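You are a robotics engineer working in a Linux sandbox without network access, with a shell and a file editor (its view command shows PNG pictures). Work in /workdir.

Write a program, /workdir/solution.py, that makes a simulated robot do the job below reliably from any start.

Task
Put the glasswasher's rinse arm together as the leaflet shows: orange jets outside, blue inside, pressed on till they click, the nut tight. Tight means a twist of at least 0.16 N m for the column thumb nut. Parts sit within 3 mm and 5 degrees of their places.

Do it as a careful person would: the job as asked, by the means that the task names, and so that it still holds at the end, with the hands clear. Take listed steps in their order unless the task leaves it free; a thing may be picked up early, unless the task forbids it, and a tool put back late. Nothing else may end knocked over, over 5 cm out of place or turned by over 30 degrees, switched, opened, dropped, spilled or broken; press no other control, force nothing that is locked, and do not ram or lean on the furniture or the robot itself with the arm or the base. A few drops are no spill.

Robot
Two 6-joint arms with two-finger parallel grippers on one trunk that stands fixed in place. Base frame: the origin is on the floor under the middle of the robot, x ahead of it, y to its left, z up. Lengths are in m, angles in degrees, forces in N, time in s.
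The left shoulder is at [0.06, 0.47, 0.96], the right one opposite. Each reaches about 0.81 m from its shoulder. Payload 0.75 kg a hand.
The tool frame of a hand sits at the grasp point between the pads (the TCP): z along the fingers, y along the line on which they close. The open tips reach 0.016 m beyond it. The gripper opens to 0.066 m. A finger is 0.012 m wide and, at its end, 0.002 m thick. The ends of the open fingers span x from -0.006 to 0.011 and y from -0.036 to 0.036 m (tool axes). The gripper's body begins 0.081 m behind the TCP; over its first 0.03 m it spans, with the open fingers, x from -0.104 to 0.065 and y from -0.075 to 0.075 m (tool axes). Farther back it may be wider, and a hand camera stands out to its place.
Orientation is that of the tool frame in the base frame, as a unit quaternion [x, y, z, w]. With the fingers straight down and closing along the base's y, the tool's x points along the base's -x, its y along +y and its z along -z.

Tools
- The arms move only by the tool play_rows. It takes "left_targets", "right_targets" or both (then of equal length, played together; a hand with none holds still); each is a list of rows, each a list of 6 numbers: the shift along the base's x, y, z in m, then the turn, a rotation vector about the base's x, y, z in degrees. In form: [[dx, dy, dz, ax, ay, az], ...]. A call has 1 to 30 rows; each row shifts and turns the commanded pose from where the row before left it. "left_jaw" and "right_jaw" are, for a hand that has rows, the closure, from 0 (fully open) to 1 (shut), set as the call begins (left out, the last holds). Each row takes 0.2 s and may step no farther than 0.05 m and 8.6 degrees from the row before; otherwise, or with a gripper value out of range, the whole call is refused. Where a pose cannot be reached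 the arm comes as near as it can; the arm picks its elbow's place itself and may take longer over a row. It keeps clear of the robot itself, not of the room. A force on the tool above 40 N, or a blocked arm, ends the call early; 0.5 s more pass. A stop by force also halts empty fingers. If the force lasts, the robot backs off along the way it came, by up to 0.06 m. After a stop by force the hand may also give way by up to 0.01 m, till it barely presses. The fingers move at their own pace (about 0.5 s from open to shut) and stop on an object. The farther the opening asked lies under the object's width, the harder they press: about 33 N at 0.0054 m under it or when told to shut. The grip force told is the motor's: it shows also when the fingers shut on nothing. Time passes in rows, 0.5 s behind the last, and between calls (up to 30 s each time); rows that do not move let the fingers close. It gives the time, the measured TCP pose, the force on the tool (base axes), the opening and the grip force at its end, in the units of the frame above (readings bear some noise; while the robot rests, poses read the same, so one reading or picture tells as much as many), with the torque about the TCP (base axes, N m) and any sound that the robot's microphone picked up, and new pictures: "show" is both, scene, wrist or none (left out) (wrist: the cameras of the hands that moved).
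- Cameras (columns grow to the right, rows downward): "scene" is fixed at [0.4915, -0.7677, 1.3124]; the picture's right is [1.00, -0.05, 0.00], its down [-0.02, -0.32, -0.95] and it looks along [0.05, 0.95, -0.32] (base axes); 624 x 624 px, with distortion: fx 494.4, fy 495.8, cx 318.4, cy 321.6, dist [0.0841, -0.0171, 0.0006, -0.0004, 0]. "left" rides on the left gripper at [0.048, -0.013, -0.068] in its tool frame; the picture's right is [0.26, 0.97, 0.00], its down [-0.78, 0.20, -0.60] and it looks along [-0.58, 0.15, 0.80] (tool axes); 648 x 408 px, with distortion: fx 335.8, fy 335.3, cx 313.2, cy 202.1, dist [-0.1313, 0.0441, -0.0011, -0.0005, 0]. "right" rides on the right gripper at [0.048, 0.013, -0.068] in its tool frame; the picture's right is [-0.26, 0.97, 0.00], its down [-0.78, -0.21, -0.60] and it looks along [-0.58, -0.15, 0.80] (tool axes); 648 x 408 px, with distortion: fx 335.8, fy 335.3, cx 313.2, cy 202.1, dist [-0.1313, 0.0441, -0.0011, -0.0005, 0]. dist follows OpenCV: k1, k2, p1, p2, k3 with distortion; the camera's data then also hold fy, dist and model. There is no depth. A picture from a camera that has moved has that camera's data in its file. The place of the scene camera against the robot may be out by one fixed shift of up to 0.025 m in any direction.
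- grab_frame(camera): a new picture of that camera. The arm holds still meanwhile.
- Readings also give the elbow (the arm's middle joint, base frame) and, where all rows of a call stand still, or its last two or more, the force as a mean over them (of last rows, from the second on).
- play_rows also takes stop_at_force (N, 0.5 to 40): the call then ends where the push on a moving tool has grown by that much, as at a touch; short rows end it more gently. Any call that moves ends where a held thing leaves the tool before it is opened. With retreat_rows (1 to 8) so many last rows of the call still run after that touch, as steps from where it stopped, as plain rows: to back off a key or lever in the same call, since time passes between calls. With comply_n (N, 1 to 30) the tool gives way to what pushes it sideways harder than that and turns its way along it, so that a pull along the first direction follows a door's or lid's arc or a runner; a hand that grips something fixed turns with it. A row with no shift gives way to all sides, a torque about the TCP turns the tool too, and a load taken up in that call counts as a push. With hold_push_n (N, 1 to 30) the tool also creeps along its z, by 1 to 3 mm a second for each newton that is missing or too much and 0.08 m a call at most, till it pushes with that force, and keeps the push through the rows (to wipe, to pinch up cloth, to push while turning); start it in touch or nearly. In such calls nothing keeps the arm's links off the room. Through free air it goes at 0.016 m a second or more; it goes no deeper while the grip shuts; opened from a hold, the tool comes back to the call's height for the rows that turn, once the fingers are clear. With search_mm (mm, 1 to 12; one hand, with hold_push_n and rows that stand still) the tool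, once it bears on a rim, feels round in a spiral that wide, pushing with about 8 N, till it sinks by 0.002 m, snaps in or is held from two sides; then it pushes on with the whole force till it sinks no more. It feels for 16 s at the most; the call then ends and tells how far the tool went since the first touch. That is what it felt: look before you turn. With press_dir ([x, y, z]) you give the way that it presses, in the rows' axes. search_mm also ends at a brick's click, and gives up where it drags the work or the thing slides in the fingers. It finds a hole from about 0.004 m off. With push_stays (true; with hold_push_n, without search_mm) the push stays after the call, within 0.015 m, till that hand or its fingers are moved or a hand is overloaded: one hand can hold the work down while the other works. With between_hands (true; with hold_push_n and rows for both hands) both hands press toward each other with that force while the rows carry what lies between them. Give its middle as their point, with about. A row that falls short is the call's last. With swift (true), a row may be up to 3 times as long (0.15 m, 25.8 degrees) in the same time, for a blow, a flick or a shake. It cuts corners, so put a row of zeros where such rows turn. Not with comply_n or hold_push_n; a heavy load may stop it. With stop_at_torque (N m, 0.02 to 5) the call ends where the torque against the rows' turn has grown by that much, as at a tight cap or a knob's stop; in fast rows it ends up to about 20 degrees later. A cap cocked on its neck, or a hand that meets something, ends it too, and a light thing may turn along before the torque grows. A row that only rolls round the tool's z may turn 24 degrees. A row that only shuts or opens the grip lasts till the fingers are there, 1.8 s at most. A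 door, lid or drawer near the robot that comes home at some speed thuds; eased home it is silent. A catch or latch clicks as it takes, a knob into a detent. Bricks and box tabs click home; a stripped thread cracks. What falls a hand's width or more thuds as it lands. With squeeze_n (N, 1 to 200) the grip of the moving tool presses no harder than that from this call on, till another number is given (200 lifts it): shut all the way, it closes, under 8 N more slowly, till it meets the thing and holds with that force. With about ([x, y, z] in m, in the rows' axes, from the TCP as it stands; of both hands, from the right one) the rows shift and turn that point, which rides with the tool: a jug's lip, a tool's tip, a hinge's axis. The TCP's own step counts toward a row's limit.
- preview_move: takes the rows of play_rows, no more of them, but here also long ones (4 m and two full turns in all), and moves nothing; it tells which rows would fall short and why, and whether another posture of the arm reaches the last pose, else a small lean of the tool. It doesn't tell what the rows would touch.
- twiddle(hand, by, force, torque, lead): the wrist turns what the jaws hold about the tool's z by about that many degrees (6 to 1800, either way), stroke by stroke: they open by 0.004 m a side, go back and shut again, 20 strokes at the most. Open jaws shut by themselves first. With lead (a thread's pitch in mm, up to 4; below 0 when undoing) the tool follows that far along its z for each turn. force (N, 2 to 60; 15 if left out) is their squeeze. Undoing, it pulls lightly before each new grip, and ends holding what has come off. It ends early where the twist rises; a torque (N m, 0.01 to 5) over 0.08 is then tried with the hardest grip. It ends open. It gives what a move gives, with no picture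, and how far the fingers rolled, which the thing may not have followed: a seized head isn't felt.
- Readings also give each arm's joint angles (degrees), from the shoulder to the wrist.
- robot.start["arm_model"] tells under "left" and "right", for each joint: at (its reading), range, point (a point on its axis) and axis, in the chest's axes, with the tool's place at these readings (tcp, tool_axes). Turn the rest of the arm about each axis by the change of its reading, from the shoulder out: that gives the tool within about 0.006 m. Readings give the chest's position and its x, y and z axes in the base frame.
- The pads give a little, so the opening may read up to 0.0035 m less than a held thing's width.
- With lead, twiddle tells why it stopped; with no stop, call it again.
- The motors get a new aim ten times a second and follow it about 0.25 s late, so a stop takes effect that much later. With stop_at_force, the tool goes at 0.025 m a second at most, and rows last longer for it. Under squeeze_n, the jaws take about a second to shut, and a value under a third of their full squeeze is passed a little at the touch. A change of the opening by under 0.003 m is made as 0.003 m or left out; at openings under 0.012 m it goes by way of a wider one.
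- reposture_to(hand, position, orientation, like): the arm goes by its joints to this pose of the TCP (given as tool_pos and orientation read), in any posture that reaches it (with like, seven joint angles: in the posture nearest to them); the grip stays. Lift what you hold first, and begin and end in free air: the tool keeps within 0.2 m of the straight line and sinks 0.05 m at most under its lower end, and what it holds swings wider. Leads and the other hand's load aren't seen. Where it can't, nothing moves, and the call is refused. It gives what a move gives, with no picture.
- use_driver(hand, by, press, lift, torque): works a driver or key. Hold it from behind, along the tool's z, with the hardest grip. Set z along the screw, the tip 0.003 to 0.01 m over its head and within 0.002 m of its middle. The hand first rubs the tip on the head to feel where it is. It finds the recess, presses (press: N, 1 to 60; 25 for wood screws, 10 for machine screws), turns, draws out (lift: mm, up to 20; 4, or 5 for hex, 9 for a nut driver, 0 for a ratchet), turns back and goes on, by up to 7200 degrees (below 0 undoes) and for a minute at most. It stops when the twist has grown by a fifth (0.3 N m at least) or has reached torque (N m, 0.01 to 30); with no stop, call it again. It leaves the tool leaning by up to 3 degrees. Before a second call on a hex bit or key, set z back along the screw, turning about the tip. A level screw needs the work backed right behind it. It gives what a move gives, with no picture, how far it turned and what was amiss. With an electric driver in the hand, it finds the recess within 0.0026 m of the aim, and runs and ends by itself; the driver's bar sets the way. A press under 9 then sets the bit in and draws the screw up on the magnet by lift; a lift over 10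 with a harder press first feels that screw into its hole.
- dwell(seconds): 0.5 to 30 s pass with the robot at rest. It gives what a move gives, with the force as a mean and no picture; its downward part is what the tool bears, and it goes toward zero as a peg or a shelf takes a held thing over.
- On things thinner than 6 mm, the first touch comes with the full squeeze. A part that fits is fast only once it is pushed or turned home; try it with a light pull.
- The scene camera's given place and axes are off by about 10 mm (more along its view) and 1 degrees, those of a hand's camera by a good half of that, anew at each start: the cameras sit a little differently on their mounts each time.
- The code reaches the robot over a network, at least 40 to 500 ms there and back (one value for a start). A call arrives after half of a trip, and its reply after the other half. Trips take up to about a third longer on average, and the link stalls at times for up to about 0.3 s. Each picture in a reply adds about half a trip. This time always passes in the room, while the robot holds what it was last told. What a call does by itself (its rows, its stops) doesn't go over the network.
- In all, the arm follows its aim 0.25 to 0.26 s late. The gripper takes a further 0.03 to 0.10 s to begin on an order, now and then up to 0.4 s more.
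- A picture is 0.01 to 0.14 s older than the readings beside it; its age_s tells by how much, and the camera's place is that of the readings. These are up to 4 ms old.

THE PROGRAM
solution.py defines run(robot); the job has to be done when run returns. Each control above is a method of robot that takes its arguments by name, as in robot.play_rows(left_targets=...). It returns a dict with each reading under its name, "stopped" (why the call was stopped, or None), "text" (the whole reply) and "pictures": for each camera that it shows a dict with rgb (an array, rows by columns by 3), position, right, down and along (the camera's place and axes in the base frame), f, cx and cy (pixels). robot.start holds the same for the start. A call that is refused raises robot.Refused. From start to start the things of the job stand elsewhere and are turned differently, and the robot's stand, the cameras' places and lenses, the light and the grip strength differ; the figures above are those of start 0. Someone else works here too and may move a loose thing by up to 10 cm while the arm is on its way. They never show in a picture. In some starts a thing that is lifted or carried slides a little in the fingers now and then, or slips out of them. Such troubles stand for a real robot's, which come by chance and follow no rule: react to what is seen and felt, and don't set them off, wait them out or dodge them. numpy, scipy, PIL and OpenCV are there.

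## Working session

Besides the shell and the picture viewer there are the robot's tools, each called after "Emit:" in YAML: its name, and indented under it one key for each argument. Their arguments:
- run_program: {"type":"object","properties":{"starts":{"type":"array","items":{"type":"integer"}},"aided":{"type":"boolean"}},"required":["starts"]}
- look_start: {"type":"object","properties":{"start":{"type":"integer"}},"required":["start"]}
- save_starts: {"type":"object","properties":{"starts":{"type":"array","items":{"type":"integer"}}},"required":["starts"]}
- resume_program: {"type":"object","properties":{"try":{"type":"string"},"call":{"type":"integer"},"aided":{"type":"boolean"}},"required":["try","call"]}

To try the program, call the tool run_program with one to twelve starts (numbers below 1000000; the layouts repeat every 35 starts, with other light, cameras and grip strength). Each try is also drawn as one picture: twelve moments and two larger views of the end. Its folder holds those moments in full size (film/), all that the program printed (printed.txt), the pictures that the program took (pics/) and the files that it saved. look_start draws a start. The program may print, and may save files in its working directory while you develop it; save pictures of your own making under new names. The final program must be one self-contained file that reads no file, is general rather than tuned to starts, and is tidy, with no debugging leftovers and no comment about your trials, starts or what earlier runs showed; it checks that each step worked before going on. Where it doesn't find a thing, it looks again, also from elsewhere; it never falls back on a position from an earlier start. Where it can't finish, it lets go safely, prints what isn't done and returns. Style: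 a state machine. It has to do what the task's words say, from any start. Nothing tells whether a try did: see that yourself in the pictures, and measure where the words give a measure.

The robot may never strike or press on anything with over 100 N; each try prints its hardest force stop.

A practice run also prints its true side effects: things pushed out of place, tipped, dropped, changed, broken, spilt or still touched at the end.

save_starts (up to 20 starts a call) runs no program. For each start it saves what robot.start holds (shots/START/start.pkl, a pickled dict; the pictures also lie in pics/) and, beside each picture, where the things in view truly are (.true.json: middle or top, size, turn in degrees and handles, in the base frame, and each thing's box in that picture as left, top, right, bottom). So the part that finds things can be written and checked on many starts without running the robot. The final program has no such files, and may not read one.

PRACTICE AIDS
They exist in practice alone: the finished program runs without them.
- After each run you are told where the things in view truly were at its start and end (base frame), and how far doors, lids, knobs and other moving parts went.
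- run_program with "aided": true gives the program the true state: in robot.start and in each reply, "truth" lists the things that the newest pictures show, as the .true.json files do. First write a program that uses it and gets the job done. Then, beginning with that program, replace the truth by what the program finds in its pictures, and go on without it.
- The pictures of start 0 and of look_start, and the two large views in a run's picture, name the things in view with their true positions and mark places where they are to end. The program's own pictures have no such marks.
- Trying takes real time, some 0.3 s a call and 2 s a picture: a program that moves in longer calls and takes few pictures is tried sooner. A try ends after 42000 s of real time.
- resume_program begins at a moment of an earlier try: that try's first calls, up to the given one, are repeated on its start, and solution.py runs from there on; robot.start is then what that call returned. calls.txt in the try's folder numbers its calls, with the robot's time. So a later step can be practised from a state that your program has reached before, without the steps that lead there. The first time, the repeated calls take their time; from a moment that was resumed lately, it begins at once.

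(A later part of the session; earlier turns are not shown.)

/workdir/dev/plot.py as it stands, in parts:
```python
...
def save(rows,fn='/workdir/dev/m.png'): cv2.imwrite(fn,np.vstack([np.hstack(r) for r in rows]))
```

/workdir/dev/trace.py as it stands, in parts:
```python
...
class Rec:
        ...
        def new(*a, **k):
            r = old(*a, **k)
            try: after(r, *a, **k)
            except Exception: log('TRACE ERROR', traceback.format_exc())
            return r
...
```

```bash
cd /workdir && sed -n 300,330p src/90_job.py; cat dev/lg.sh; cat dev/trace.py; cat dev/inject.py; cat dev/faults.txt
```

```text
        return self.replan

    # ---- mounting

    def thread_on(self):
        """Slides the ring, the arm or the collar down the column."""
        part, hand, choice = self.part, self.hand, self.choice
        _, instead = self.look_over_seat(choice.tool, choice.seat)
        if instead:
            return instead
        hold, slide = hand.load.hold, choice.seat.slide
        point = hold[:3, 3]
        tool = aligned(choice.tool, hold, UP, self.scene.seat_of(part.shape)[:3, 3])
        self.glide(hand, shifted(tool, UP * (slide + 7 * MM)))
        self.settle(hand, shifted(tool, UP * (slide + 7 * MM)), 1 * MM, point, 3 * MM)
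        heights = np.r_[np.arange(slide - 7 * MM, 3 * MM, -8 * MM), -1 * MM]
        if self.lower(hand, tool, heights, point, STIRS) > max(slide - 19 * MM, 4.5 * MM):
            self.glide(hand, shifted(tool, UP * (slide + 10 * MM)), free=False)
            raise Setback(f'the {part.name} caught on the stud')
        self.relax(hand)
        part.pose = hand.pose @ hold
        self.scene.mount(part)
        return functools.partial(self.verify, self.release(choice.opening, 0.045))

    def ease_down(self):
        """Runs the open fingers down both sides of the column, onto a part that may hang on it askew."""
        part, scene = self.part, self.scene
        seat, = scene.seats(part)
        choice = plan_ease(self.hands, scene.obstacles(*scene.stack()), part.shape, seat)
        if not np.isfinite(choice.cost):
            return functools.partial(self.verify, eased=True)
#!/bin/bash
# lg.sh RUN from to : condensed log
cut -c1-190 runs/$1/log.txt | awk -v a=${2:-0} -v b=${3:-99999} '/^  [0-9]+ [0-9]+s /{n=$1} n>=a && n<=b' | grep -v -E "^  [0-9]+ [0-9]+s [lr] (travel|park|set_jaws|release|take_command|recover|settle|glide|relax|survey) .* w[0-9.]+ *$" | awk '{ if ($4=="roll") printf "%s:%s ", $(NF-2), $NF; else print }'


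# ================================================================== development tracing (never in the final file)
import os, sys, time, pickle, traceback
_LOG = None
_CPU = time.process_time()
def f1(v, n=1): return '[' + ' '.join(f'{x:.{n}f}' for x in np.ravel(v)) + ']'
def log(*a):
    global _LOG
    if _LOG is None: _LOG = open(os.environ.get('TRACELOG', 'log.txt'), 'w')
    print(*a, file=_LOG, flush=True)
NAMES = {COLUMN: 'col', ARM: 'arm', RING: 'ring', COLLAR: 'collar', JET: 'jet', NUT: 'nut'}
TRUE = {COLUMN: 'rinse column', ARM: 'rinse arm', RING: 'bearing ring', COLLAR: 'thrust collar', JET: 'rinse jet', NUT: 'column thumb nut'}
class Rec:
    def __init__(s, robot):
        s.r = robot; s.start = robot.start; s.Refused = robot.Refused; s.n = 0; s.job = None
        s.f = None if getattr(robot, 'replaying', None) is True else open('log.pkl', 'wb'); s._w('start', {}, robot.start, 0)
    def _w(s, name, kw, r, dt):
        if s.f is None: return
        r = dict(r)
        if r.get('pictures'): r['pictures'] = {c: {**p, 'rgb': None} for c, p in r['pictures'].items()}
        pickle.dump((name, kw, r, dt), s.f); s.f.flush()
    def __getattr__(s, name):
        def f(**kw):
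            t = time.time()
            try: r = getattr(s.r, name)(**kw)
            except s.Refused as e:
                log('REFUSED', name, e); s._w(name, kw, {'refused': str(e)}, 0); raise
            s.n += 1; s._w(name, kw, r, time.time() - t); return r
        return f
JOB = None
def overlay(view, items, S=400):
    uvs = [seen_edges(sh, T, view, [o for o in items if o[1] is not T])[1] for sh, T in items]
    a = uvs[0] if len(uvs[0]) else view.project(items[0][1][:3, 3])[None]
    c = (a.min(0) + a.max(0)) / 2; h = max(45, np.ptp(a, axis=0).max() * 0.62); k = S / (2 * h)
    im = cv2.warpAffine(view.rgb[:, :, ::-1], np.array([[k, 0, -(c[0] - h) * k], [0, k, -(c[1] - h) * k]]), (S, S), flags=cv2.INTER_CUBIC)
    for uv, col in zip(uvs, [(255, 0, 255), (0, 255, 255)] * 9):
        for p in (uv - c + h) * k: cv2.circle(im, (int(round(p[0] * 4)), int(round(p[1] * 4))), 6, col, -1, 16, 2)
    return im
def shot(view, items, tag):
    os.makedirs('fit', exist_ok=True); im = overlay(view, items); t = f'{JOB.rig.robot.n} {tag}'
    cv2.putText(im, t, (4, 16), 0, 0.5, (0, 0, 0), 3); cv2.putText(im, t, (4, 16), 0, 0.5, (255, 255, 255), 1)
    cv2.imwrite(f'fit/{JOB.rig.robot.n:03d}_{tag.split()[0]}.jpg', im)
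def pstr(T): return f1(T[:3, 3] * 1000) + f' t{tilt_of(T) / DEG:.1f}'
def truth(shape, near=None):
    ts = [t for t in JOB.rig.reply.get('truth') or [] if t['name'] == TRUE[shape]]
    if not ts: return ''
    t = min(ts, key=lambda t: np.linalg.norm(np.subtract(t['centre'], near if near is not None else 0)))
    return f"  TRUE {f1(np.array(t['centre']) * 1000, 0)} y{t['yaw']:.0f} t{t['tilt']}"
def hook(owner, name):
    def deco(after):
        get = (lambda: owner[name]) if isinstance(owner, dict) else (lambda: getattr(owner, name)); old = get()
        @functools.wraps(old)
        def new(*a, **k):
            r = old(*a, **k)
            try: after(r, *a, **k)
            except Exception: log('TRACE ERROR', traceback.format_exc())
            return r
        owner.__setitem__(name, new) if isinstance(owner, dict) else setattr(owner, name, new)
    return deco
G = globals(); LASTFIT = []; FITS = []
@hook(Fit, '__init__')
def _(r, self, *a, **k): LASTFIT[:] = [self]; FITS[:] = FITS[-5:] + [self]
@hook(Rig, 'call')
def _(r, self, control, **k):
    who = [f.f_code.co_name for f in (sys._getframe(i) for i in range(2, 8))]; who = [w for w in who if w not in ('play', 'follow', 'new', 'send', 'send_both', 'take_route', 'push')] + ["travel"]
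    for h in self.hands.values():
        if h.side + '_targets' in k or k.get('hand') == h.side:
            log(f"  {self.robot.n} {r['clock']:.0f}s {h.side[0]} {who[0]:9s} r{len(k.get(h.side + '_targets', []))} {f1(h.pose[:3, 3] * 1000)} F{f1(h.force, 0)} w{h.opening * 1000:.1f}" + (f' q6 {h.q[5] / DEG:.0f} tau {h.torques[5]:.3f}' if who[0] == 'roll' else ''),
                r.get('stopped') or '', r.get('heard') or '', 'OUT OF REACH' * ('out of reach' in r['text']))
@hook(G, 'calibrate')
def _(r, hands, views): log('calib', r, *[f1(h.errors * np.r_[[57.3] * 6, [1000] * 6, [57.3] * 3]) for h in hands])
@hook(G, 'convincing')
def _(r, part, fit):
    if fit is not None: part.lastfit = fit
@hook(G, 'find_again')
def _(r, part, views, scene, ignoring=()):
    f = getattr(part, 'lastfit', None); part.lastfit = None
    log('     find', part.name, r, *([pstr(f.pose), f'h{heading(f.pose[:3, 0 if part.shape is ARM else 2]) / DEG:.0f} s{f.score:.2f} c{colour_share(part, f.pose, f.views):.2f}', truth(part.shape, f.pose[:3, 3])] if f else []))
    if f and len(views) < 8: shot(f.views[0], [(part.shape, f.pose)], f'find {f.score:.2f}')
@hook(G, 'fit_from_near')
def _(f, part, view, scene):
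    log('     near', pstr(f.pose), 'd', f1(step_between(part.pose, f.pose) * np.r_[[1000] * 3, [57.3] * 3]), f's{f.score:.2f} n{f.count}', truth(part.shape, f.pose[:3, 3])); shot(view, [(part.shape, f.pose)], f'near {f.score:.2f}')
@hook(G, 'fit_in_hand')
def _(f, load, view):
    log('     held', f1(load.hold[:3, 3] * 1000), f'p{pitch_of(load.hold) / DEG:.1f} ay{load.hold[1, 2] * 57.3:.1f} taken', f1(load.taken[:3, 3] * 1000), f'p{pitch_of(load.taken) / DEG:.1f} s{f.score:.2f} n{f.count}', pstr(f.pose), truth(load.part.shape, f.pose[:3, 3])); shot(view, [(load.part.shape, f.pose)], f'held {f.score:.2f}')
@hook(G, 'fit_assembly')
def _(r, view, scene, radius=0):
    fs = [f for f in FITS if f.views[0] is view and f.shape not in NAMES][-3:]; f = max(fs, key=lambda f: f.score * f.count ** 0.3); FITS.clear()
    log('     assembly', r, pstr(f.pose), f1(scene.column.pose[:3, 3] * 1000), f'y{heading(f.pose[:3, 0]) / DEG:.1f}', *[f's{g.score:.2f} n{g.count}' for g in fs], truth(COLUMN), truth(ARM) * scene.arm.mounted); shot(view, [(f.shape, f.pose)] + scene.things(*scene.stack()), f'asm {f.score:.2f}')
HOLES = []
@hook(G, 'black_hole')
def _(r, view, point, hidden): HOLES.append('-' if r is None else f1(r - view.project(point)))
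@hook(G, 'sight_spigot')
def _(r, view, scene, x):
    log('     spigot', x, *HOLES, r is not None and f1(r * 1000) + ' d' + f1((r - scene.seat_of(JET, x)[:3, 3]) * 1000)); HOLES.clear()
@hook(Mover, 'stir')
def _(r, self, hand, tool, radius): log('     stirred', radius * 1000, f1((hand.pose - tool)[:3, 3] * 1000))
@hook(G, 'seen_in_place')
def _(r, part, view, scene):
    f = LASTFIT[0]; log('     inplace', part.name, r, 'd', f1((f.pose - part.pose)[:3, 3] * 1000), f's{f.score:.2f} n{f.count} c{colour_share(part, f.pose, [view]):.2f}', truth(part.shape, f.pose[:3, 3])); shot(view, [(part.shape, f.pose)], f'place{NAMES[part.shape]}{part.spigot or ""} {f.score:.2f}')
def cstr(c): return 'none' if c is None else f"{c.hand.side} cost {c.cost:.1f} hold p{pitch_of(c.hold) / DEG:.0f} at {f1((c.tool @ c.hold)[:3, 3] * 1000, 0)} yaw {heading(-c.tool[:3, 0]) / DEG:.0f} pitch {math.asin(-c.tool[2, 0]) / DEG:.0f} open {c.opening * 1000:.0f} q{f1(c.hand.joints_for(c.tool) / DEG, 0)} seat {c.seat and (c.seat.spigot or 'col')}"
@hook(Planner, 'pick')
def _(c, self, pose, roughly=False, rooms=ROOMS[0]):
    if not roughly: log('     PICK', cstr(c), 'room', [r is rooms for r in ROOMS].index(True))
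@hook(Planner, 'place')
def _(c, self, *a, **k): log('     PLACE', cstr(c))
@hook(G, 'plan_pair')
def _(r, *a):
    if sys._getframe(2).f_code.co_name == 'press_home': log('     PAIR', r and [cstr(c) for c in r.values()])
@hook(Scene, 'best_turn')
def _(r, self, part, rooms): log('     TURN', r and (round(r[0] / DEG), cstr(r[1])))
@hook(G, 'plan_slide')
def _(r, hands, obstacles, pose, shift): log('     SLIDE', f1(shift * 1000, 0), cstr(r))
@hook(Mover, 'drag')
def _(r, self, hand, tool, force): log('     dragged', f1((hand.pose - tool)[:3, 3] * 1000))
@hook(Mover, 'settle')
def _(r, self, hand, tool, tolerance, point=(0, 0, 0), slack=0, tries=4): log('     settled', f1((carry(hand.pose, point) - carry(tool, point)) * 1000))
@hook(Mover, 'lower')
def _(r, self, hand, tool, heights, point, stirs=()): log('     lowered', f1((carry(hand.pose, point) - carry(tool, point)) * 1000), 'of', f1(np.array(heights) * 1000))
def run(robot):
    global JOB
    job = JOB = Job(Rec(robot)); state = job.survey; marks = []
    for _ in range(MOST_STEPS):
        if state is None: break
        name = getattr(state, 'func', state).__name__
        log(f"== {name} {job.part.name if job.part else ''} t={job.rig.reply['clock']:.0f} cpu={time.process_time() - _CPU:.0f}")
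        try: state = state()
        except Setback as setback:
            log('!! SETBACK', setback); state = functools.partial(job.recover, setback)
        except Exception:
            log('!! CRASH', traceback.format_exc()); raise
        if job.rig.reply['clock'] > 1700: log('!! TOO LONG'); break
        if os.path.exists('/workdir/STOP'): log('!! STOP FILE'); break
    import resource
    log('END', [p.name for p in job.scene.parts if not p.done] if job.scene else None, f"t={job.rig.reply['clock']:.0f} cpu={time.process_time() - _CPU:.0f} rss={resource.getrusage(0).ru_maxrss // 1000}")


# ================================================================== fault injection (development only)
import random
START = int(os.getcwd().split('start')[-1]) if 'start' in os.getcwd() else -1
FAULTS = set(eval(open('/workdir/dev/faults.txt').read()).get(START, '').split())
RND = random.Random(START)
def fault(name):
    if name in FAULTS:
        FAULTS.discard(name); log('@@ FAULT', name); return True
    return False
def short(part): return part.name.split()[0 if part.shape is JET else -1]
_follow = Mover.follow
def follow(self, hand, path, look=False, opening=None, free=True):
    who = sys._getframe(1).f_code.co_name
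    if who == 'take_route' and hand.load and hand is JOB.hand:
        for kind, share in (('drop_', RND.uniform(0.15, 0.9)), ('late_', 1.0)):
            if fault(kind + short(hand.load.part)):
                self.rig.follow({hand: path[:max(1, int(share * len(path)))]})
                self.rig.play({hand: []}, {hand: hand.opening + 0.012}, rest=3)
                self.rig.play({hand: []}, {hand: 0}, rest=3)
                log('@@ dropped from', f1(hand.pose[:3, 3] * 1000))
                return self.outcome(hand, False, False)
    return _follow(self, hand, path, look, opening, free)
Mover.follow = follow
_lower = Mover.lower
def lower(self, hand, tool, heights, point, stirs=()):
    if stirs and hand.load and fault('hang_' + short(hand.load.part)):
        top = heights[0] - 13 * MM
        _lower(self, hand, tool, [heights[0], heights[0] - 7 * MM, top], point, stirs)
        here = shifted(tool, UP * top); c = carry(here, point); ax = (here @ hand.load.hold)[:3, 1]
        R_ = rot_of(ax * 9 * DEG)
        self.glide(hand, frame(R_, c - R_ @ c) @ here, 0.025, free=False)
        return 0.0
    return _lower(self, hand, tool, heights, point, stirs)
Mover.lower = lower
_verify = Job.verify
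def verify(self, view=None, eased=False):
    if fault('ease_' + short(self.part)): return self.ease_down
    return _verify(self, view, eased)
Job.verify = verify
_pick = Job.pick
def pick(self):
    n = sum(map(len, self.scene.jets()))
    if self.part.shape is JET and fault(f'turn_{n}'):
        turn = self.scene.best_turn(self.part, ROOMS[0])
        if turn: return functools.partial(self.turn_arm, *turn)
    return _pick(self)
Job.pick = pick
_press = Job.press
def press(self, points, wanted, give):
    if sys._getframe(1).f_code.co_name == 'set_jet' and 'skip_' + short(self.part) in FAULTS: return
    return _press(self, points, wanted, give)
Job.press = press
{**{s: 'skip_orange' for s in (456, 461, 463, 474, 475, 411)}, **{s: 'skip_orange skip_blue' for s in (468, 469, 476, 485, 486, 375)}}
```

```bash
cd /workdir && for s in 411 468; do echo "#### $s"; grep -n -E "press_home|SETBACK" runs/027_start$s/log.txt | head -12; n=$(grep -n "== press_home" runs/027_start$s/log.txt | head -1 | cut -d: -f1); sed -n "$n,+60p" runs/027_start$s/log.txt | cut -c1-210; done
```

```text
#### 411
354:== press_home orange jet t=370 cpu=71
393:!! SETBACK a jet has not clicked
410:== press_home orange jet t=424 cpu=72
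445:!! SETBACK the right hand's move ended early (stopped in row 3 (left hand): the force on the tool passed its limit at 40 N (the readings are from after the stop); the commanded pose is now the measured one)
465:== press_home orange jet t=476 cpu=73
500:!! SETBACK a jet has not clicked
508:!! SETBACK the right hand's move ended early (stopped in row 3 (right hand): the force on the tool passed its limit at 40 N (the readings are from after the stop); the commanded pose is now the measured one)
516:!! SETBACK the right hand's move ended early (stopped in row 4 (right hand): the force on the tool passed its limit at 40 N (the readings are from after the stop); the commanded pose is now the measured one)
524:!! SETBACK the right hand's move ended early (stopped in row 4 (right hand): the force on the tool passed its limit at 40 N (the readings are from after the stop); the commanded pose is now the measured one)
532:!! SETBACK the right hand's move ended early (stopped in row 4 (right hand): the force on the tool passed its limit at 40 N (the readings are from after the stop); the commanded pose is now the measured one)
540:!! SETBACK the right hand's move ended early (stopped in row 3 (right hand): the force on the tool passed its limit at 40 N (the readings are from after the stop); the commanded pose is now the measured one)
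548:!! SETBACK the right hand's move ended early (stopped in row 4 (right hand): the force on the tool passed its limit at 40 N (the readings are from after the stop); the commanded pose is now the measured one)
== press_home orange jet t=370 cpu=71
     PAIR ['right cost 1.9 hold p38 at [399 76 988] yaw 72 pitch 38 open 32 q[56 36 53 11 55 -20] seat None', 'left cost 0.7 hold p-7 at [534 287 988] yaw -168 pitch -8 open 32 q[-24 26 62 7 88 148] seat None']
  189 377s l travel    r28 [299.7 471.0 1160.1] F[3 0 -3] w31.7   
  190 382s r travel    r19 [393.2 57.2 1058.3] F[-6 -9 -2] w32.0   
     near [401.5 74.7 988.6] t0.0 d [2.3 -1.3 0.3 0.0 0.0 -0.0] s0.83 n54   TRUE [397 79 989] y126 t0
  191 383s r set_jaws  r3 [393.2 57.6 1058.5] F[-6 -7 -1] w0.0   
  192 384s r glide     r3 [401.5 68.8 1025.9] F[1 3 5] w0.0   
  193 385s r glide     r1 [402.0 69.7 1021.4] F[2 2 5] w0.0   
  194 386s r settle    r2 [399.7 71.6 1018.6] F[-5 -9 -0] w0.0   
  195 388s r settle    r2 [400.4 72.3 1016.7] F[5 8 5] w0.0   
  196 389s r settle    r2 [399.7 71.5 1014.7] F[-1 -0 -3] w0.0   
  197 390s r settle    r2 [399.6 72.0 1015.4] F[12 18 4] w0.0   
     settled [-0.8 1.0 -7.2]
  198 395s l travel    r24 [525.6 286.8 1064.4] F[-14 6 -6] w31.7   
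     near [533.8 286.2 990.9] t0.0 d [0.3 -0.6 2.5 0.0 0.0 -0.0] s0.80 n61   TRUE [527 292 991] y-161 t1
  199 397s l set_jaws  r3 [526.1 286.5 1064.5] F[-11 5 -4] w0.0   
  200 398s l glide     r4 [529.3 285.8 1027.3] F[14 -6 5] w0.0   
  201 399s l glide     r1 [530.4 285.8 1021.3] F[14 -6 5] w0.0   
     settled [-0.0 0.4 -2.1]
  202 400s l glide_both r1 [530.5 285.7 1016.2] F[17 -8 6] w0.0   
  202 400s r glide_both r1 [400.6 72.0 1016.3] F[12 19 7] w0.0   
  203 401s l glide_both r1 [530.2 286.2 1015.4] F[14 -7 8] w0.0   
  203 401s r glide_both r1 [400.7 72.2 1016.6] F[11 15 8] w0.0   
  204 402s l press     r3 [529.2 285.9 1015.2] F[10 -4 15] w0.0   
  204 402s r press     r3 [400.5 71.2 1015.8] F[5 7 13] w0.0   
  205 403s l press     r3 [528.9 286.2 1015.1] F[0 -0 15] w0.0   
  205 403s r press     r3 [400.2 71.1 1015.5] F[3 4 17] w0.0   
  206 405s l press     r3 [528.4 286.7 1015.3] F[9 -4 23] w0.0  snap 
  206 405s r press     r3 [400.3 71.2 1014.4] F[9 14 26] w0.0  snap 
  207 406s l press     r3 [528.4 287.1 1015.2] F[0 0 23] w0.0   
  207 406s r press     r3 [400.3 70.7 1014.4] F[-1 -0 23] w0.0   
  208 407s l press     r3 [528.4 287.2 1015.2] F[-5 4 25] w0.0   
  208 407s r press     r3 [400.5 70.8 1014.2] F[6 8 32] w0.0   
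  209 408s l press     r3 [528.4 287.2 1014.9] F[10 -4 38] w0.0   
  209 408s r press     r3 [400.6 70.5 1014.4] F[-9 -12 27] w0.0   
  210 410s l press     r4 [527.4 286.4 1015.4] F[4 -2 14] w0.0   
  210 410s r press     r4 [400.8 70.9 1014.9] F[-5 -6 8] w0.0   
  211 411s l glide_both r2 [527.9 286.8 1034.3] F[-14 6 -6] w0.0   
  211 411s r glide_both r2 [403.1 72.4 1034.1] F[-12 -18 -6] w0.0   
!! SETBACK a jet has not clicked
== recover orange jet t=411 cpu=71
  212 412s l draw_off  r2 [528.0 286.7 1034.6] F[-10 4 -4] w11.9   
  213 413s l draw_off  r1 [528.1 286.5 1049.7] F[-14 7 -7] w11.9   
  214 414s l take_command r0 [529.8 285.9 1049.8] F[-14 6 -8] w11.9   
== choose orange jet t=414 cpu=71
== verify orange jet t=414 cpu=71
  215 418s r travel    r18 [299.0 -470.6 1160.9] F[8 0 6] w0.0   
  216 421s l travel    r10 [360.8 63.1 1068.8] F[2 -6 -0] w65.9   
     assembly True [467.7 180.2 911.9] t0.1 [467.7 180.4 911.9] y58.4 s0.66 n131   TRUE [462 186 960] y-120 t0   TRUE [462 185 973] y-121 t0
     inplace orange jet True d [-0.0 -0.0 0.3] s0.83 n60 c0.84   TRUE [398 78 988] y126 t0
== choose orange jet t=421 cpu=72
== verify orange jet t=421 cpu=72
  217 424s l travel    r9 [516.1 257.8 1072.9] F[-11 9 -5] w65.9   
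     assembly True [468.1 181.5 912.4] t0.3 [467.7 181.3 912.4] y58.4 s0.79 n502   TRUE [462 186 960] y-120 t0   TRUE [462 185 973] y-121 t0
     inplace orange jet True d [0.1 0.1 0.5] s0.81 n61 c0.84   TRUE [526 293 989] y-166 t0
== choose orange jet t=424 cpu=72
== press_home orange jet t=424 cpu=72
     PAIR ['right cost 1.9 hold p38 at [402 75 988] yaw 73 pitch 38 open 32 q[56 36 52 12 56 -22] seat None', 'left cost 0.5 hold p7 at [533 288 988] yaw -77 pitch 8 open 32 q[-19 29 58 -3 92 61] seat None']
  218 428s l travel    r16 [300.5 470.5 1163.3] F[6 -1 6] w65.9   
  219 433s r travel    r19 [394.8 55.9 1058.1] F[-11 -15 -5] w32.0   
     near [402.3 73.1 988.2] t0.0 d [0.2 -1.7 -0.2 0.0 0.0 -0.0] s0.84 n56   TRUE [398 78 988] y126 t0
#### 468
202:== press_home blue jet t=210 cpu=56
232:!! SETBACK the right hand's move ended early (stopped in row 3 (right hand): the force on the tool passed its limit at 40 N (the readings are from after the stop); the commanded pose is now the measured one)
375:== press_home orange jet t=357 cpu=63
414:!! SETBACK a jet has not clicked
423:!! SETBACK the right hand's move ended early (stopped in row 4 (right hand): the force on the tool passed its limit at 40 N (the readings are from after the stop); the commanded pose is now the measured one)
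431:!! SETBACK the right hand's move ended early (stopped in row 4 (right hand): the force on the tool passed its limit at 40 N (the readings are from after the stop); the commanded pose is now the measured one)
439:!! SETBACK the right hand's move ended early (stopped in row 4 (right hand): the force on the tool passed its limit at 40 N (the readings are from after the stop); the commanded pose is now the measured one)
447:!! SETBACK the right hand's move ended early (stopped in row 4 (right hand): the force on the tool passed its limit at 40 N (the readings are from after the stop); the commanded pose is now the measured one)
455:!! SETBACK the right hand's move ended early (stopped in row 4 (right hand): the force on the tool passed its limit at 40 N (the readings are from after the stop); the commanded pose is now the measured one)
463:!! SETBACK the right hand's move ended early (stopped in row 4 (right hand): the force on the tool passed its limit at 40 N (the readings are from after the stop); the commanded pose is now the measured one)
471:!! SETBACK the right hand's move ended early (stopped in row 4 (right hand): the force on the tool passed its limit at 40 N (the readings are from after the stop); the commanded pose is now the measured one)
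== press_home blue jet t=210 cpu=56
     PAIR ['right cost 2.9 hold p38 at [462 69 989] yaw 61 pitch 38 open 32 q[51 44 39 8 61 -10] seat None', 'left cost 2.3 hold p-45 at [336 102 989] yaw 91 pitch -45 open 32 q[-37 1 110 -50 49 -104] seat None
  100 214s l travel    r13 [297.5 467.9 1159.2] F[8 -1 6] w31.6   
  101 219s r travel    r20 [450.3 53.0 1058.1] F[-14 -18 -7] w32.0   
     near [462.7 68.7 989.5] t0.0 d [0.6 -0.8 0.9 0.0 0.0 -0.0] s0.81 n53   TRUE [459 69 989] y96 t0
  102 220s r set_jaws  r3 [451.5 53.9 1059.1] F[-9 -10 -4] w0.0   
  103 222s r glide     r3 [462.0 66.2 1026.6] F[-6 -8 -2] w0.0   
  104 223s r glide     r1 [462.1 65.0 1017.5] F[17 21 7] w0.0   
  105 224s r settle    r2 [462.5 64.7 1016.3] F[18 22 4] w0.0   
  106 225s r settle    r2 [460.7 65.0 1019.7] F[20 24 6] w0.0   
  107 226s r settle    r2 [460.6 64.9 1020.0] F[5 5 -5] w0.0   
  108 227s r settle    r2 [459.9 64.4 1026.1] F[-4 -6 -8] w0.0   
     settled [-0.9 -1.0 2.6]
  109 231s l travel    r19 [336.8 132.6 1053.6] F[-1 1 2] w31.6   
     near [336.1 101.9 989.1] t0.0 d [-0.1 0.1 0.5 0.0 0.0 -0.0] s0.84 n62   TRUE [332 102 989] y32 t0
  110 233s l set_jaws  r3 [336.4 132.6 1053.1] F[-3 1 1] w0.0   
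  111 234s l glide     r4 [337.3 113.6 1022.8] F[2 0 5] w0.0   
  112 235s l glide     r2 [337.0 112.3 1018.6] F[1 0 4] w0.0   
  113 236s l settle    r2 [336.3 112.1 1017.3] F[2 -0 3] w0.0   
     settled [0.4 -0.6 -0.3]
  114 238s l glide_both r3 [337.2 111.4 1013.4] F[1 -0 6] w0.0   
  114 238s r glide_both r3 [461.5 66.2 1017.0] F[8 10 12] w0.0   
  115 239s l glide_both r2 [337.9 110.8 1013.5] F[1 -1 9] w0.0   
  115 239s r glide_both r2 [461.8 66.3 1016.5] F[11 14 14] w0.0   
  116 240s l press     r3 [338.7 111.6 1011.9] F[4 -2 17] w0.0  snap 
  116 240s r press     r3 [461.0 66.2 1015.6] F[5 8 23] w0.0  snap 
  117 241s l press     r3 [338.5 112.0 1011.4] F[-2 0 20] w0.0   
  117 241s r press     r3 [460.8 65.8 1015.8] F[-12 -13 18] w0.0   
  118 242s l press     r3 [337.3 111.0 1011.2] F[1 -0 -0] w0.0 stopped in row 3 (right hand): the force on the tool passed its limit at 40 N (the readings are from after the stop); the commanded pose is now the
  118 242s r press     r3 [462.7 65.3 1017.1] F[7 8 4] w0.0 stopped in row 3 (right hand): the force on the tool passed its limit at 40 N (the readings are from after the stop); the commanded pose is now the me
!! SETBACK the right hand's move ended early (stopped in row 3 (right hand): the force on the tool passed its limit at 40 N (the readings are from after the stop); the commanded pose is now the measured one)
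== recover blue jet t=242 cpu=57
  119 244s l draw_off  r2 [338.7 111.4 1011.5] F[0 -1 0] w12.0   
  120 244s l draw_off  r1 [338.3 111.0 1025.0] F[1 -2 -7] w12.0   
  121 245s l take_command r0 [338.2 111.7 1025.2] F[2 -2 -6] w12.0   
  122 247s r draw_off  r2 [462.5 65.3 1017.1] F[5 5 4] w12.0   
  123 248s r draw_off  r1 [461.4 64.5 1032.6] F[-16 -20 -7] w12.0   
  124 249s r take_command r0 [462.3 65.5 1031.7] F[2 4 6] w12.0   
== choose blue jet t=249 cpu=57
== verify blue jet t=249 cpu=57
  125 253s r travel    r18 [298.5 -469.8 1157.3] F[8 -0 6] w12.0   
  126 255s l travel    r8 [335.9 120.3 1062.9] F[-7 8 -5] w66.0   
     assembly True [398.2 85.3 911.3] t0.2 [398.3 85.7 911.3] y167.3 s0.76 n245   TRUE [395 85 960] y57 t0   TRUE [395 85 973] y-13 t0
     inplace blue jet True d [-0.0 -0.0 -0.0] s0.85 n61 c1.00   TRUE [332 100 988] y33 t0
== choose blue jet t=255 cpu=57
== verify blue jet t=255 cpu=57
  127 257s l travel    r5 [448.4 105.7 1053.3] F[-10 9 -3] w66.0   
     assembly True [398.8 85.5 912.1] t0.4 [398.9 86.0 912.1] y166.7 s0.79 n368   TRUE [395 85 960] y57 t0   TRUE [395 85 973] y-13 t0
     inplace blue jet True d [-0.1 0.0 -0.3] s0.83 n61 c1.00   TRUE [458 71 988] y97 t0
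== choose blue jet t=257 cpu=57
== look_closely orange jet t=257 cpu=58
  128 260s l travel    r8 [453.5 296.7 994.1] F[13 -4 0] w66.0   
     find orange jet True [460.7 283.4 920.6] t90.0 h-114 s0.86 c0.93   TRUE [456 283 920] y156 t90
== pick orange jet t=260 cpu=58
     PICK left cost 4.1 hold p-52 at [461 283 921] yaw 66 pitch 38 open 32 q[-40 25 88 34 82 -118] seat None room 0
  129 264s l travel    r14 [451.1 263.3 979.1] F[-8 8 -1] w31.8   
     near [459.8 283.0 919.8] t90.0 d [-0.9 -0.4 -0.8 0.0 -0.0 0.2] s0.84 n61   TRUE [456 283 920] y156 t90
  130 266s l glide     r4 [458.4 278.5 939.3] F[2 -2 4] w31.8   
     settled [0.0 -1.1 0.0]
  131 267s l glide     r2 [457.9 279.1 930.0] F[1 -2 5] w31.8   
     settled [-0.4 -0.5 -0.3]
```

```bash
cd /workdir && sed -n "430,530p" runs/027_start411/log.txt | sed 's/the force on the tool passed its limit at 40 N (the readings are from after the stop); the commanded pose is now the measured one/40N/' | cut -c1-170
```

```text
     settled [-0.4 0.1 0.1]
  233 451s l glide_both r2 [533.4 285.1 1017.3] F[2 -0 6] w0.0   
  233 451s r glide_both r2 [401.9 69.8 1015.4] F[2 3 7] w0.0   
  234 452s l glide_both r2 [534.9 284.9 1016.1] F[4 -1 9] w0.0   
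  234 452s r glide_both r2 [400.8 70.9 1016.1] F[11 18 8] w0.0   
  235 453s l press     r3 [535.7 287.1 1014.2] F[4 -1 18] w0.0   
  235 453s r press     r3 [400.2 71.4 1016.7] F[10 14 17] w0.0   
  236 455s l press     r3 [535.6 287.0 1013.9] F[-3 2 18] w0.0   
  236 455s r press     r3 [400.2 71.0 1017.0] F[10 15 21] w0.0   
  237 456s l press     r3 [535.6 287.0 1013.7] F[9 -2 30] w0.0   
  237 456s r press     r3 [400.2 70.9 1016.9] F[10 15 22] w0.0   
  238 457s l press     r3 [535.7 286.9 1013.9] F[-2 2 29] w0.0   
  238 457s r press     r3 [400.2 70.8 1016.7] F[7 10 26] w0.0   
  239 459s l press     r3 [535.8 286.3 1014.3] F[5 -2 4] w0.4 stopped in row 3 (left hand): 40N  
  239 459s r press     r3 [399.1 71.6 1017.8] F[-5 -6 -2] w0.0 stopped in row 3 (left hand): 40N  
!! SETBACK the right hand's move ended early (stopped in row 3 (left hand): 40N)
== recover orange jet t=459 cpu=73
  240 460s l draw_off  r2 [536.1 287.1 1014.3] F[-7 3 -3] w12.2   
  241 461s l draw_off  r1 [537.9 286.2 1035.5] F[-16 5 -7] w12.2   
  242 462s l take_command r0 [537.5 286.4 1029.7] F[-7 3 -3] w12.2   
  243 463s r draw_off  r2 [399.0 71.5 1017.4] F[-6 -8 -4] w11.9   
  244 464s r draw_off  r1 [400.6 71.0 1033.7] F[-10 -11 -6] w11.9   
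  245 465s r take_command r0 [400.2 71.0 1034.2] F[-3 -4 1] w11.9   
== choose orange jet t=465 cpu=73
== verify orange jet t=465 cpu=73
  246 469s r travel    r18 [299.3 -471.7 1159.8] F[8 -0 5] w11.9   
  247 473s l travel    r15 [366.2 65.1 1067.1] F[3 -3 -3] w65.9   
     assembly True [469.6 180.7 911.8] t0.1 [469.5 180.6 911.8] y55.4 s0.65 n144   TRUE [462 185 960] y-120 t0   TRUE [462 185 973] y-123 t0
     inplace orange jet True d [0.0 -1.8 0.2] s0.84 n62 c0.86   TRUE [394 80 988] y124 t0
== choose orange jet t=473 cpu=73
== verify orange jet t=473 cpu=73
  248 476s l travel    r9 [516.7 259.0 1071.2] F[6 -4 -3] w65.9   
     assembly True [467.7 181.0 912.4] t0.3 [467.4 180.9 912.4] y56.2 s0.78 n493   TRUE [462 185 960] y-120 t0   TRUE [462 185 973] y-123 t0
     inplace orange jet True d [0.1 0.1 0.3] s0.83 n61 c0.85   TRUE [530 290 989] y-172 t0
== choose orange jet t=476 cpu=73
== press_home orange jet t=476 cpu=73
     PAIR ['right cost 4.0 hold p-52 at [431 127 988] yaw -94 pitch -52 open 32 q[51 47 41 35 51 132] seat None', 'left cost 1.3 hold p7 at [504 235 988] yaw -34 pitch 8 
  249 481s l travel    r19 [299.7 468.6 1161.8] F[8 0 6] w65.9   
  250 485s r travel    r20 [425.8 96.8 1044.0] F[-14 -16 -3] w32.0   
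     near [431.4 125.0 988.6] t0.0 d [0.2 -1.9 0.2 0.0 0.0 -0.0] s0.80 n62   TRUE [427 130 988] y-152 t0
  251 487s r set_jaws  r3 [426.1 96.9 1043.9] F[-13 -16 -3] w0.0   
  252 488s r glide     r3 [431.5 110.8 1018.2] F[-14 -18 -3] w0.0   
  253 489s r glide     r1 [431.5 111.8 1013.7] F[13 15 3] w0.0   
  254 490s r settle    r2 [431.0 111.9 1006.8] F[19 22 3] w0.0   
  255 491s r settle    r2 [429.9 112.3 1011.6] F[-2 -3 -6] w0.0   
  256 492s r settle    r2 [430.0 112.5 1012.2] F[6 5 -3] w0.0   
  257 493s r settle    r2 [431.7 113.3 1013.7] F[19 21 2] w0.0   
     settled [1.2 0.6 -1.9]
  258 496s l travel    r12 [502.9 234.2 1065.9] F[-7 3 -1] w32.0   
     near [503.0 235.8 989.2] t0.0 d [-0.5 0.9 0.8 0.0 0.0 -0.0] s0.84 n61   TRUE [498 241 988] y41 t0
  259 498s l set_jaws  r3 [504.2 233.7 1066.0] F[-9 5 -5] w0.0   
  260 500s l glide     r4 [506.8 233.7 1030.8] F[10 -5 5] w0.0   
  261 501s l glide     r2 [506.4 233.6 1021.4] F[11 -6 5] w0.0   
  262 502s l settle    r2 [505.5 234.4 1018.0] F[14 -8 5] w0.0   
  263 503s l settle    r2 [505.5 234.4 1017.9] F[5 -4 -4] w0.0   
  264 504s l settle    r2 [506.3 234.9 1018.0] F[3 -1 -4] w0.0   
  265 505s l settle    r2 [506.3 233.9 1022.0] F[18 -9 4] w0.0   
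     settled [0.7 -0.2 -0.6]
  266 506s l glide_both r2 [507.4 233.6 1014.7] F[9 -4 12] w0.0   
  266 506s r glide_both r2 [431.9 112.2 1009.3] F[10 12 7] w0.0   
  267 507s l glide_both r1 [507.1 233.2 1015.2] F[11 -7 9] w0.0   
  267 507s r glide_both r1 [431.8 112.2 1008.8] F[8 9 8] w0.0   
  268 508s l press     r3 [506.9 233.7 1015.5] F[10 -5 18] w0.0   
  268 508s r press     r3 [431.2 111.4 1007.9] F[7 7 21] w0.0   
  269 509s l press     r3 [506.9 233.8 1013.6] F[2 -1 15] w0.0   
  269 509s r press     r3 [439.4 101.2 978.5] F[-6 -10 9] w0.0   
  270 511s l press     r3 [507.2 233.6 1013.5] F[4 -2 12] w0.0   
  270 511s r press     r3 [438.8 101.3 978.9] F[-10 -14 4] w0.0   
  271 512s l glide_both r2 [507.4 233.0 1027.5] F[-11 6 -6] w0.0   
  271 512s r glide_both r2 [429.6 102.5 987.1] F[-18 -21 -16] w0.0   
!! SETBACK a jet has not clicked
== recover blue jet t=512 cpu=74
  272 513s l draw_off  r2 [507.6 233.0 1030.4] F[-15 8 -6] w11.9   
  273 514s l draw_off  r1 [508.3 232.7 1041.9] F[-14 7 -7] w11.9   
  274 515s l take_command r0 [508.4 232.5 1042.1] F[-10 6 -6] w11.9   
== choose blue jet t=515 cpu=74
== verify blue jet t=515 cpu=74
  275 516s r travel    r21 [428.3 101.1 983.9] F[-12 -15 -6] w0.0 stopped in row 3 (right hand): 40N  
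!! SETBACK the right hand's move ended early (stopped in row 3 (right hand): 40N)
== recover blue jet t=516 cpu=74
  276 517s l draw_off  r2 [508.5 232.6 1040.9] F[9 -5 5] w24.1   
  277 518s l draw_off  r1 [508.2 232.5 1053.7] F[-13 7 -7] w24.1   
  278 519s l take_command r0 [509.5 231.9 1052.7] F[-16 7 -8] w24.1   
== choose blue jet t=519 cpu=74
== verify blue jet t=519 cpu=74
  279 520s r travel    r21 [427.4 100.4 981.4] F[-4 -6 -2] w0.0 stopped in row 4 (right hand): 40N  
!! SETBACK the right hand's move ended early (stopped in row 4 (right hand): 40N)
== recover blue jet t=520 cpu=74
  280 522s l draw_off  r2 [509.7 231.8 1052.5] F[10 -4 5] w36.0   
  281 523s l draw_off  r1 [509.7 231.9 1066.0] F[-15 8 -7] w36.0   
  282 524s l take_command r0 [510.4 231.6 1064.6] F[-15 8 -8] w36.0   
== choose blue jet t=524 cpu=74
== verify blue jet t=524 cpu=74
  283 525s r travel    r21 [426.5 99.3 981.5] F[1 1 0] w0.0 stopped in row 4 (right hand): 40N  
!! SETBACK the right hand's move ended early (stopped in row 4 (right hand): 40N)
== recover blue jet t=525 cpu=74
  284 526s l draw_off  r2 [510.5 231.5 1064.1] F[10 -6 7] w47.9   
  285 527s l draw_off  r1 [510.0 231.9 1078.6] F[-15 8 -9] w47.9   
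  286 528s l take_command r0 [511.2 231.2 1075.2] F[-16 9 -9] w47.9   
== choose blue jet t=528 cpu=74
== verify blue jet t=528 cpu=74
```

```bash
cd /workdir && sed -n "375,445p" runs/027_start468/log.txt | sed 's/the force on the tool passed its limit at 40 N (the readings are from after the stop); the commanded pose is now the measured one/40N/' | cut -c1-170
```

```text
== press_home orange jet t=357 cpu=63
     PAIR ['right cost 3.6 hold p-45 at [519 51 988] yaw -151 pitch -45 open 32 q[53 44 42 -20 54 -149] seat None', 'left cost 0.4 hold p-7 at [278 119 988] yaw -151 pitc
  196 363s l travel    r21 [295.7 469.4 1159.3] F[7 -1 7] w31.6   
  197 370s r travel    r30 [490.8 35.9 1047.7] F[-13 -16 -5] w32.0   
     near [519.4 50.1 991.2] t0.0 d [0.8 -0.7 3.0 0.0 0.0 -0.0] s0.80 n62   TRUE [516 51 989] y125 t0
  198 371s r set_jaws  r3 [491.4 36.6 1048.5] F[-13 -19 -6] w0.0   
  199 372s r glide     r3 [509.8 44.0 1019.9] F[-14 -18 -5] w0.0   
  200 373s r glide     r1 [510.9 44.9 1009.7] F[18 24 4] w0.0   
  201 374s r settle    r2 [510.6 43.7 1013.3] F[18 23 3] w0.0   
  202 375s r settle    r2 [509.9 43.8 1016.9] F[-2 -1 -6] w0.0   
  203 376s r settle    r2 [509.1 45.3 1019.7] F[12 16 1] w0.0   
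  204 378s r settle    r2 [509.1 45.4 1020.1] F[8 11 -0] w0.0   
     settled [-0.8 0.5 0.4]
  205 383s l travel    r24 [272.8 115.3 1066.5] F[-4 9 -4] w31.6   
     near [278.2 121.0 988.8] t0.0 d [0.2 2.0 0.6 0.0 0.0 -0.0] s0.85 n61   TRUE [275 121 989] y-149 t0
  206 385s l set_jaws  r3 [272.8 115.0 1066.5] F[-6 10 -5] w0.0   
  207 386s l glide     r4 [275.2 119.0 1023.8] F[7 -13 3] w0.0   
  208 387s l glide     r1 [276.3 120.1 1019.0] F[7 -13 3] w0.0   
  209 388s l settle    r2 [276.9 119.7 1018.6] F[7 -13 2] w0.0   
  210 389s l settle    r2 [274.7 119.5 1019.2] F[8 -13 3] w0.0   
     settled [-0.4 0.2 -2.0]
  211 390s l glide_both r3 [274.3 118.7 1013.8] F[1 -1 7] w0.0   
  211 390s r glide_both r3 [508.6 45.2 1013.7] F[-3 -4 3] w0.0   
  212 392s l glide_both r2 [274.4 117.3 1012.9] F[3 -7 13] w0.0   
  212 392s r glide_both r2 [510.2 46.8 1014.0] F[8 13 11] w0.0   
  213 393s l press     r3 [274.0 117.3 1012.4] F[-1 -0 19] w0.0  snap 
  213 393s r press     r3 [508.3 47.4 1012.2] F[-10 -13 11] w0.0  snap 
  214 394s l press     r3 [274.3 117.7 1012.4] F[-1 1 23] w0.0   
  214 394s r press     r3 [508.6 48.3 1012.0] F[6 9 24] w0.0   
  215 395s l press     r3 [274.2 118.0 1011.5] F[-2 2 26] w0.0   
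  215 395s r press     r3 [507.5 48.5 1009.2] F[7 12 30] w0.0   
  216 396s l press     r3 [274.3 118.2 1011.5] F[1 -3 33] w0.0   
  216 396s r press     r3 [507.5 48.4 1009.0] F[-4 -2 27] w0.0   
  217 398s l press     r3 [274.4 118.5 1011.5] F[0 -1 38] w0.0   
  217 398s r press     r3 [507.5 48.3 1008.9] F[3 7 36] w0.0   
  218 399s l press     r3 [273.8 118.0 1011.7] F[-2 5 16] w0.0   
  218 399s r press     r3 [507.4 48.6 1009.2] F[1 4 17] w0.0   
  219 400s l glide_both r2 [273.0 118.6 1028.7] F[1 -1 -7] w0.0   
  219 400s r glide_both r2 [505.9 47.4 1014.2] F[-18 -22 -12] w0.0   
!! SETBACK a jet has not clicked
== recover orange jet t=400 cpu=64
  220 401s l draw_off  r2 [272.4 118.1 1030.8] F[0 -1 -7] w12.0   
  221 402s l draw_off  r1 [272.1 118.9 1043.5] F[-0 -1 -6] w12.0   
  222 403s l take_command r0 [272.1 118.9 1044.0] F[0 -1 -6] w12.0   
== choose orange jet t=403 cpu=64
== verify orange jet t=403 cpu=64
  223 408s l travel    r20 [297.6 469.3 1159.0] F[8 2 6] w12.0   
  224 409s r travel    r11 [484.0 57.6 1011.9] F[-12 -20 -6] w66.0 stopped in row 4 (right hand): 40N  
!! SETBACK the right hand's move ended early (stopped in row 4 (right hand): 40N)
== recover orange jet t=409 cpu=64
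  225 410s r draw_off  r2 [484.3 58.0 1012.3] F[-13 -20 -5] w66.0   
  226 411s r draw_off  r1 [482.4 59.2 1019.5] F[-18 -24 -13] w66.0   
  227 412s r take_command r0 [482.2 58.4 1018.8] F[-3 -5 -4] w66.0   
== choose orange jet t=412 cpu=64
== verify orange jet t=412 cpu=64
  228 413s r travel    r30 [482.8 55.2 1014.2] F[3 5 0] w66.0 stopped in row 4 (right hand): 40N  
!! SETBACK the right hand's move ended early (stopped in row 4 (right hand): 40N)
== recover orange jet t=413 cpu=64
  229 414s l draw_off  r2 [297.4 469.2 1158.8] F[-2 -1 -1] w24.0   
  230 415s l draw_off  r1 [300.0 469.4 1172.7] F[-6 -1 -9] w24.0   
  231 416s l take_command r0 [299.9 469.4 1173.2] F[3 -0 2] w24.0   
== choose orange jet t=416 cpu=64
== verify orange jet t=416 cpu=64
  232 418s r travel    r30 [481.6 52.1 1013.3] F[-11 -17 -7] w66.0 stopped in row 4 (right hand): 40N  
!! SETBACK the right hand's move ended early (stopped in row 4 (right hand): 40N)
== recover orange jet t=418 cpu=64
  233 418s l draw_off  r2 [299.8 469.4 1173.2] F[-3 -1 -3] w36.0   
  234 419s l draw_off  r1 [300.8 469.4 1186.2] F[-6 -0 -10] w36.0   
  235 420s l take_command r0 [300.3 469.5 1187.3] F[-4 -1 -10] w36.0   
== choose orange jet t=420 cpu=64
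== verify orange jet t=420 cpu=64
```

```bash
cd /workdir && ls runs/027_start468 runs/027_start468/film; tail -5 runs/027_start468/printed.txt; python - <<'E'
from PIL import Image
import glob
ims=[]
for s in (468,411):
    fs=sorted(glob.glob(f'runs/027_start{s}/film/*'))
    print(fs[-3:])
    ims+= [Image.open(f).convert('RGB') for f in fs[-2:]]
print([i.size for i in ims])
W=max(i.size[0] for i in ims);H=max(i.size[1] for i in ims)
m=Image.new('RGB',(2*W,2*H))
for k,i in enumerate(ims): m.paste(i,((k%2)*W,(k//2)*H))
m.save('dev/m.png')
E
```

```text
runs/027_start468:
calls.txt
film
film.png
fit
log.pkl
log.txt
pics
printed.txt
solution.py

runs/027_start468/film:
00_0s.png
01_19s.png
02_70s.png
03_86s.png
04_113s.png
05_148s.png
06_177s.png
07_226s.png
08_267s.png
09_317s.png
10_394s.png
11_440s.png
Setback: the right hand's move ended early (stopped in row 4 (right hand): the force on the tool passed its limit at 40 N (the readings are from after the stop); the commanded pose is now the measured one).
Setback: the right hand's move ended early (stopped in row 4 (right hand): the force on the tool passed its limit at 40 N (the readings are from after the stop); the commanded pose is now the measured one).
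Setback: the right hand's move ended early (stopped in row 4 (right hand): the force on the tool passed its limit at 40 N (the readings are from after the stop); the commanded pose is now the measured one).
While clearing off: the right hand's move ended early (stopped in row 3 (right hand): the force on the tool passed its limit at 40 N (the readings are from after the stop); the commanded pose is now the measured one).
Not done: orange jet, orange jet, red collar, thumb nut, a jet was not heard to click.
['runs/027_start468/film/09_317s.png', 'runs/027_start468/film/10_394s.png', 'runs/027_start468/film/11_440s.png']
['runs/027_start411/film/09_377s.png', 'runs/027_start411/film/10_469s.png', 'runs/027_start411/film/11_553s.png']
[(640, 400), (640, 400), (640, 400), (640, 400)]
```

View /workdir/dev/m.png

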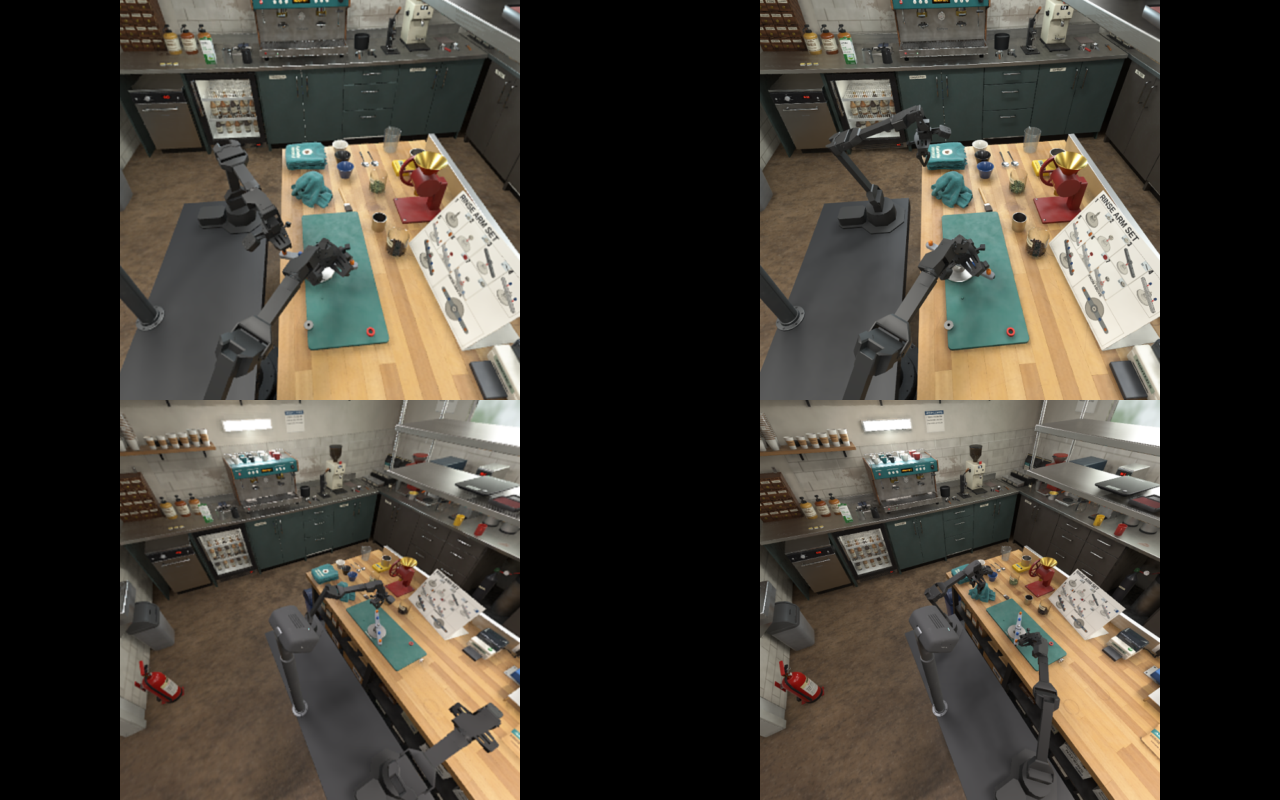

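```bash
cd /workdir && ls runs/027_start468/pics | grep png | tail -8; ls runs/027_start411/pics | grep png | tail -8; python - <<'E'
from PIL import Image
import glob
a=sorted(glob.glob('runs/027_start468/pics/*right.png'))
b=sorted(glob.glob('runs/027_start411/pics/*right.png'))
fs=[a[-8] if len(a)>8 else a[0],a[-1],b[-2],b[-1]]
print(fs)
ims=[Image.open(f).convert('RGB') for f in fs]
m=Image.new('RGB',(2*648,2*408))
for k,i in enumerate(ims): m.paste(i,((k%2)*648,(k//2)*408))
m.save('dev/m.png')
E
```

```text
196_left.png
206_left.png
207_left.png
218_left.png
227_left.png
229_right.png
238_left.png
258_right.png
252_left.png
254_left.png
256_right.png
262_left.png
286_left.png
287_left.png
289_right.png
297_left.png
['runs/027_start468/pics/007_right.png', 'runs/027_start468/pics/258_right.png', 'runs/027_start411/pics/256_right.png', 'runs/027_start411/pics/289_right.png']
```

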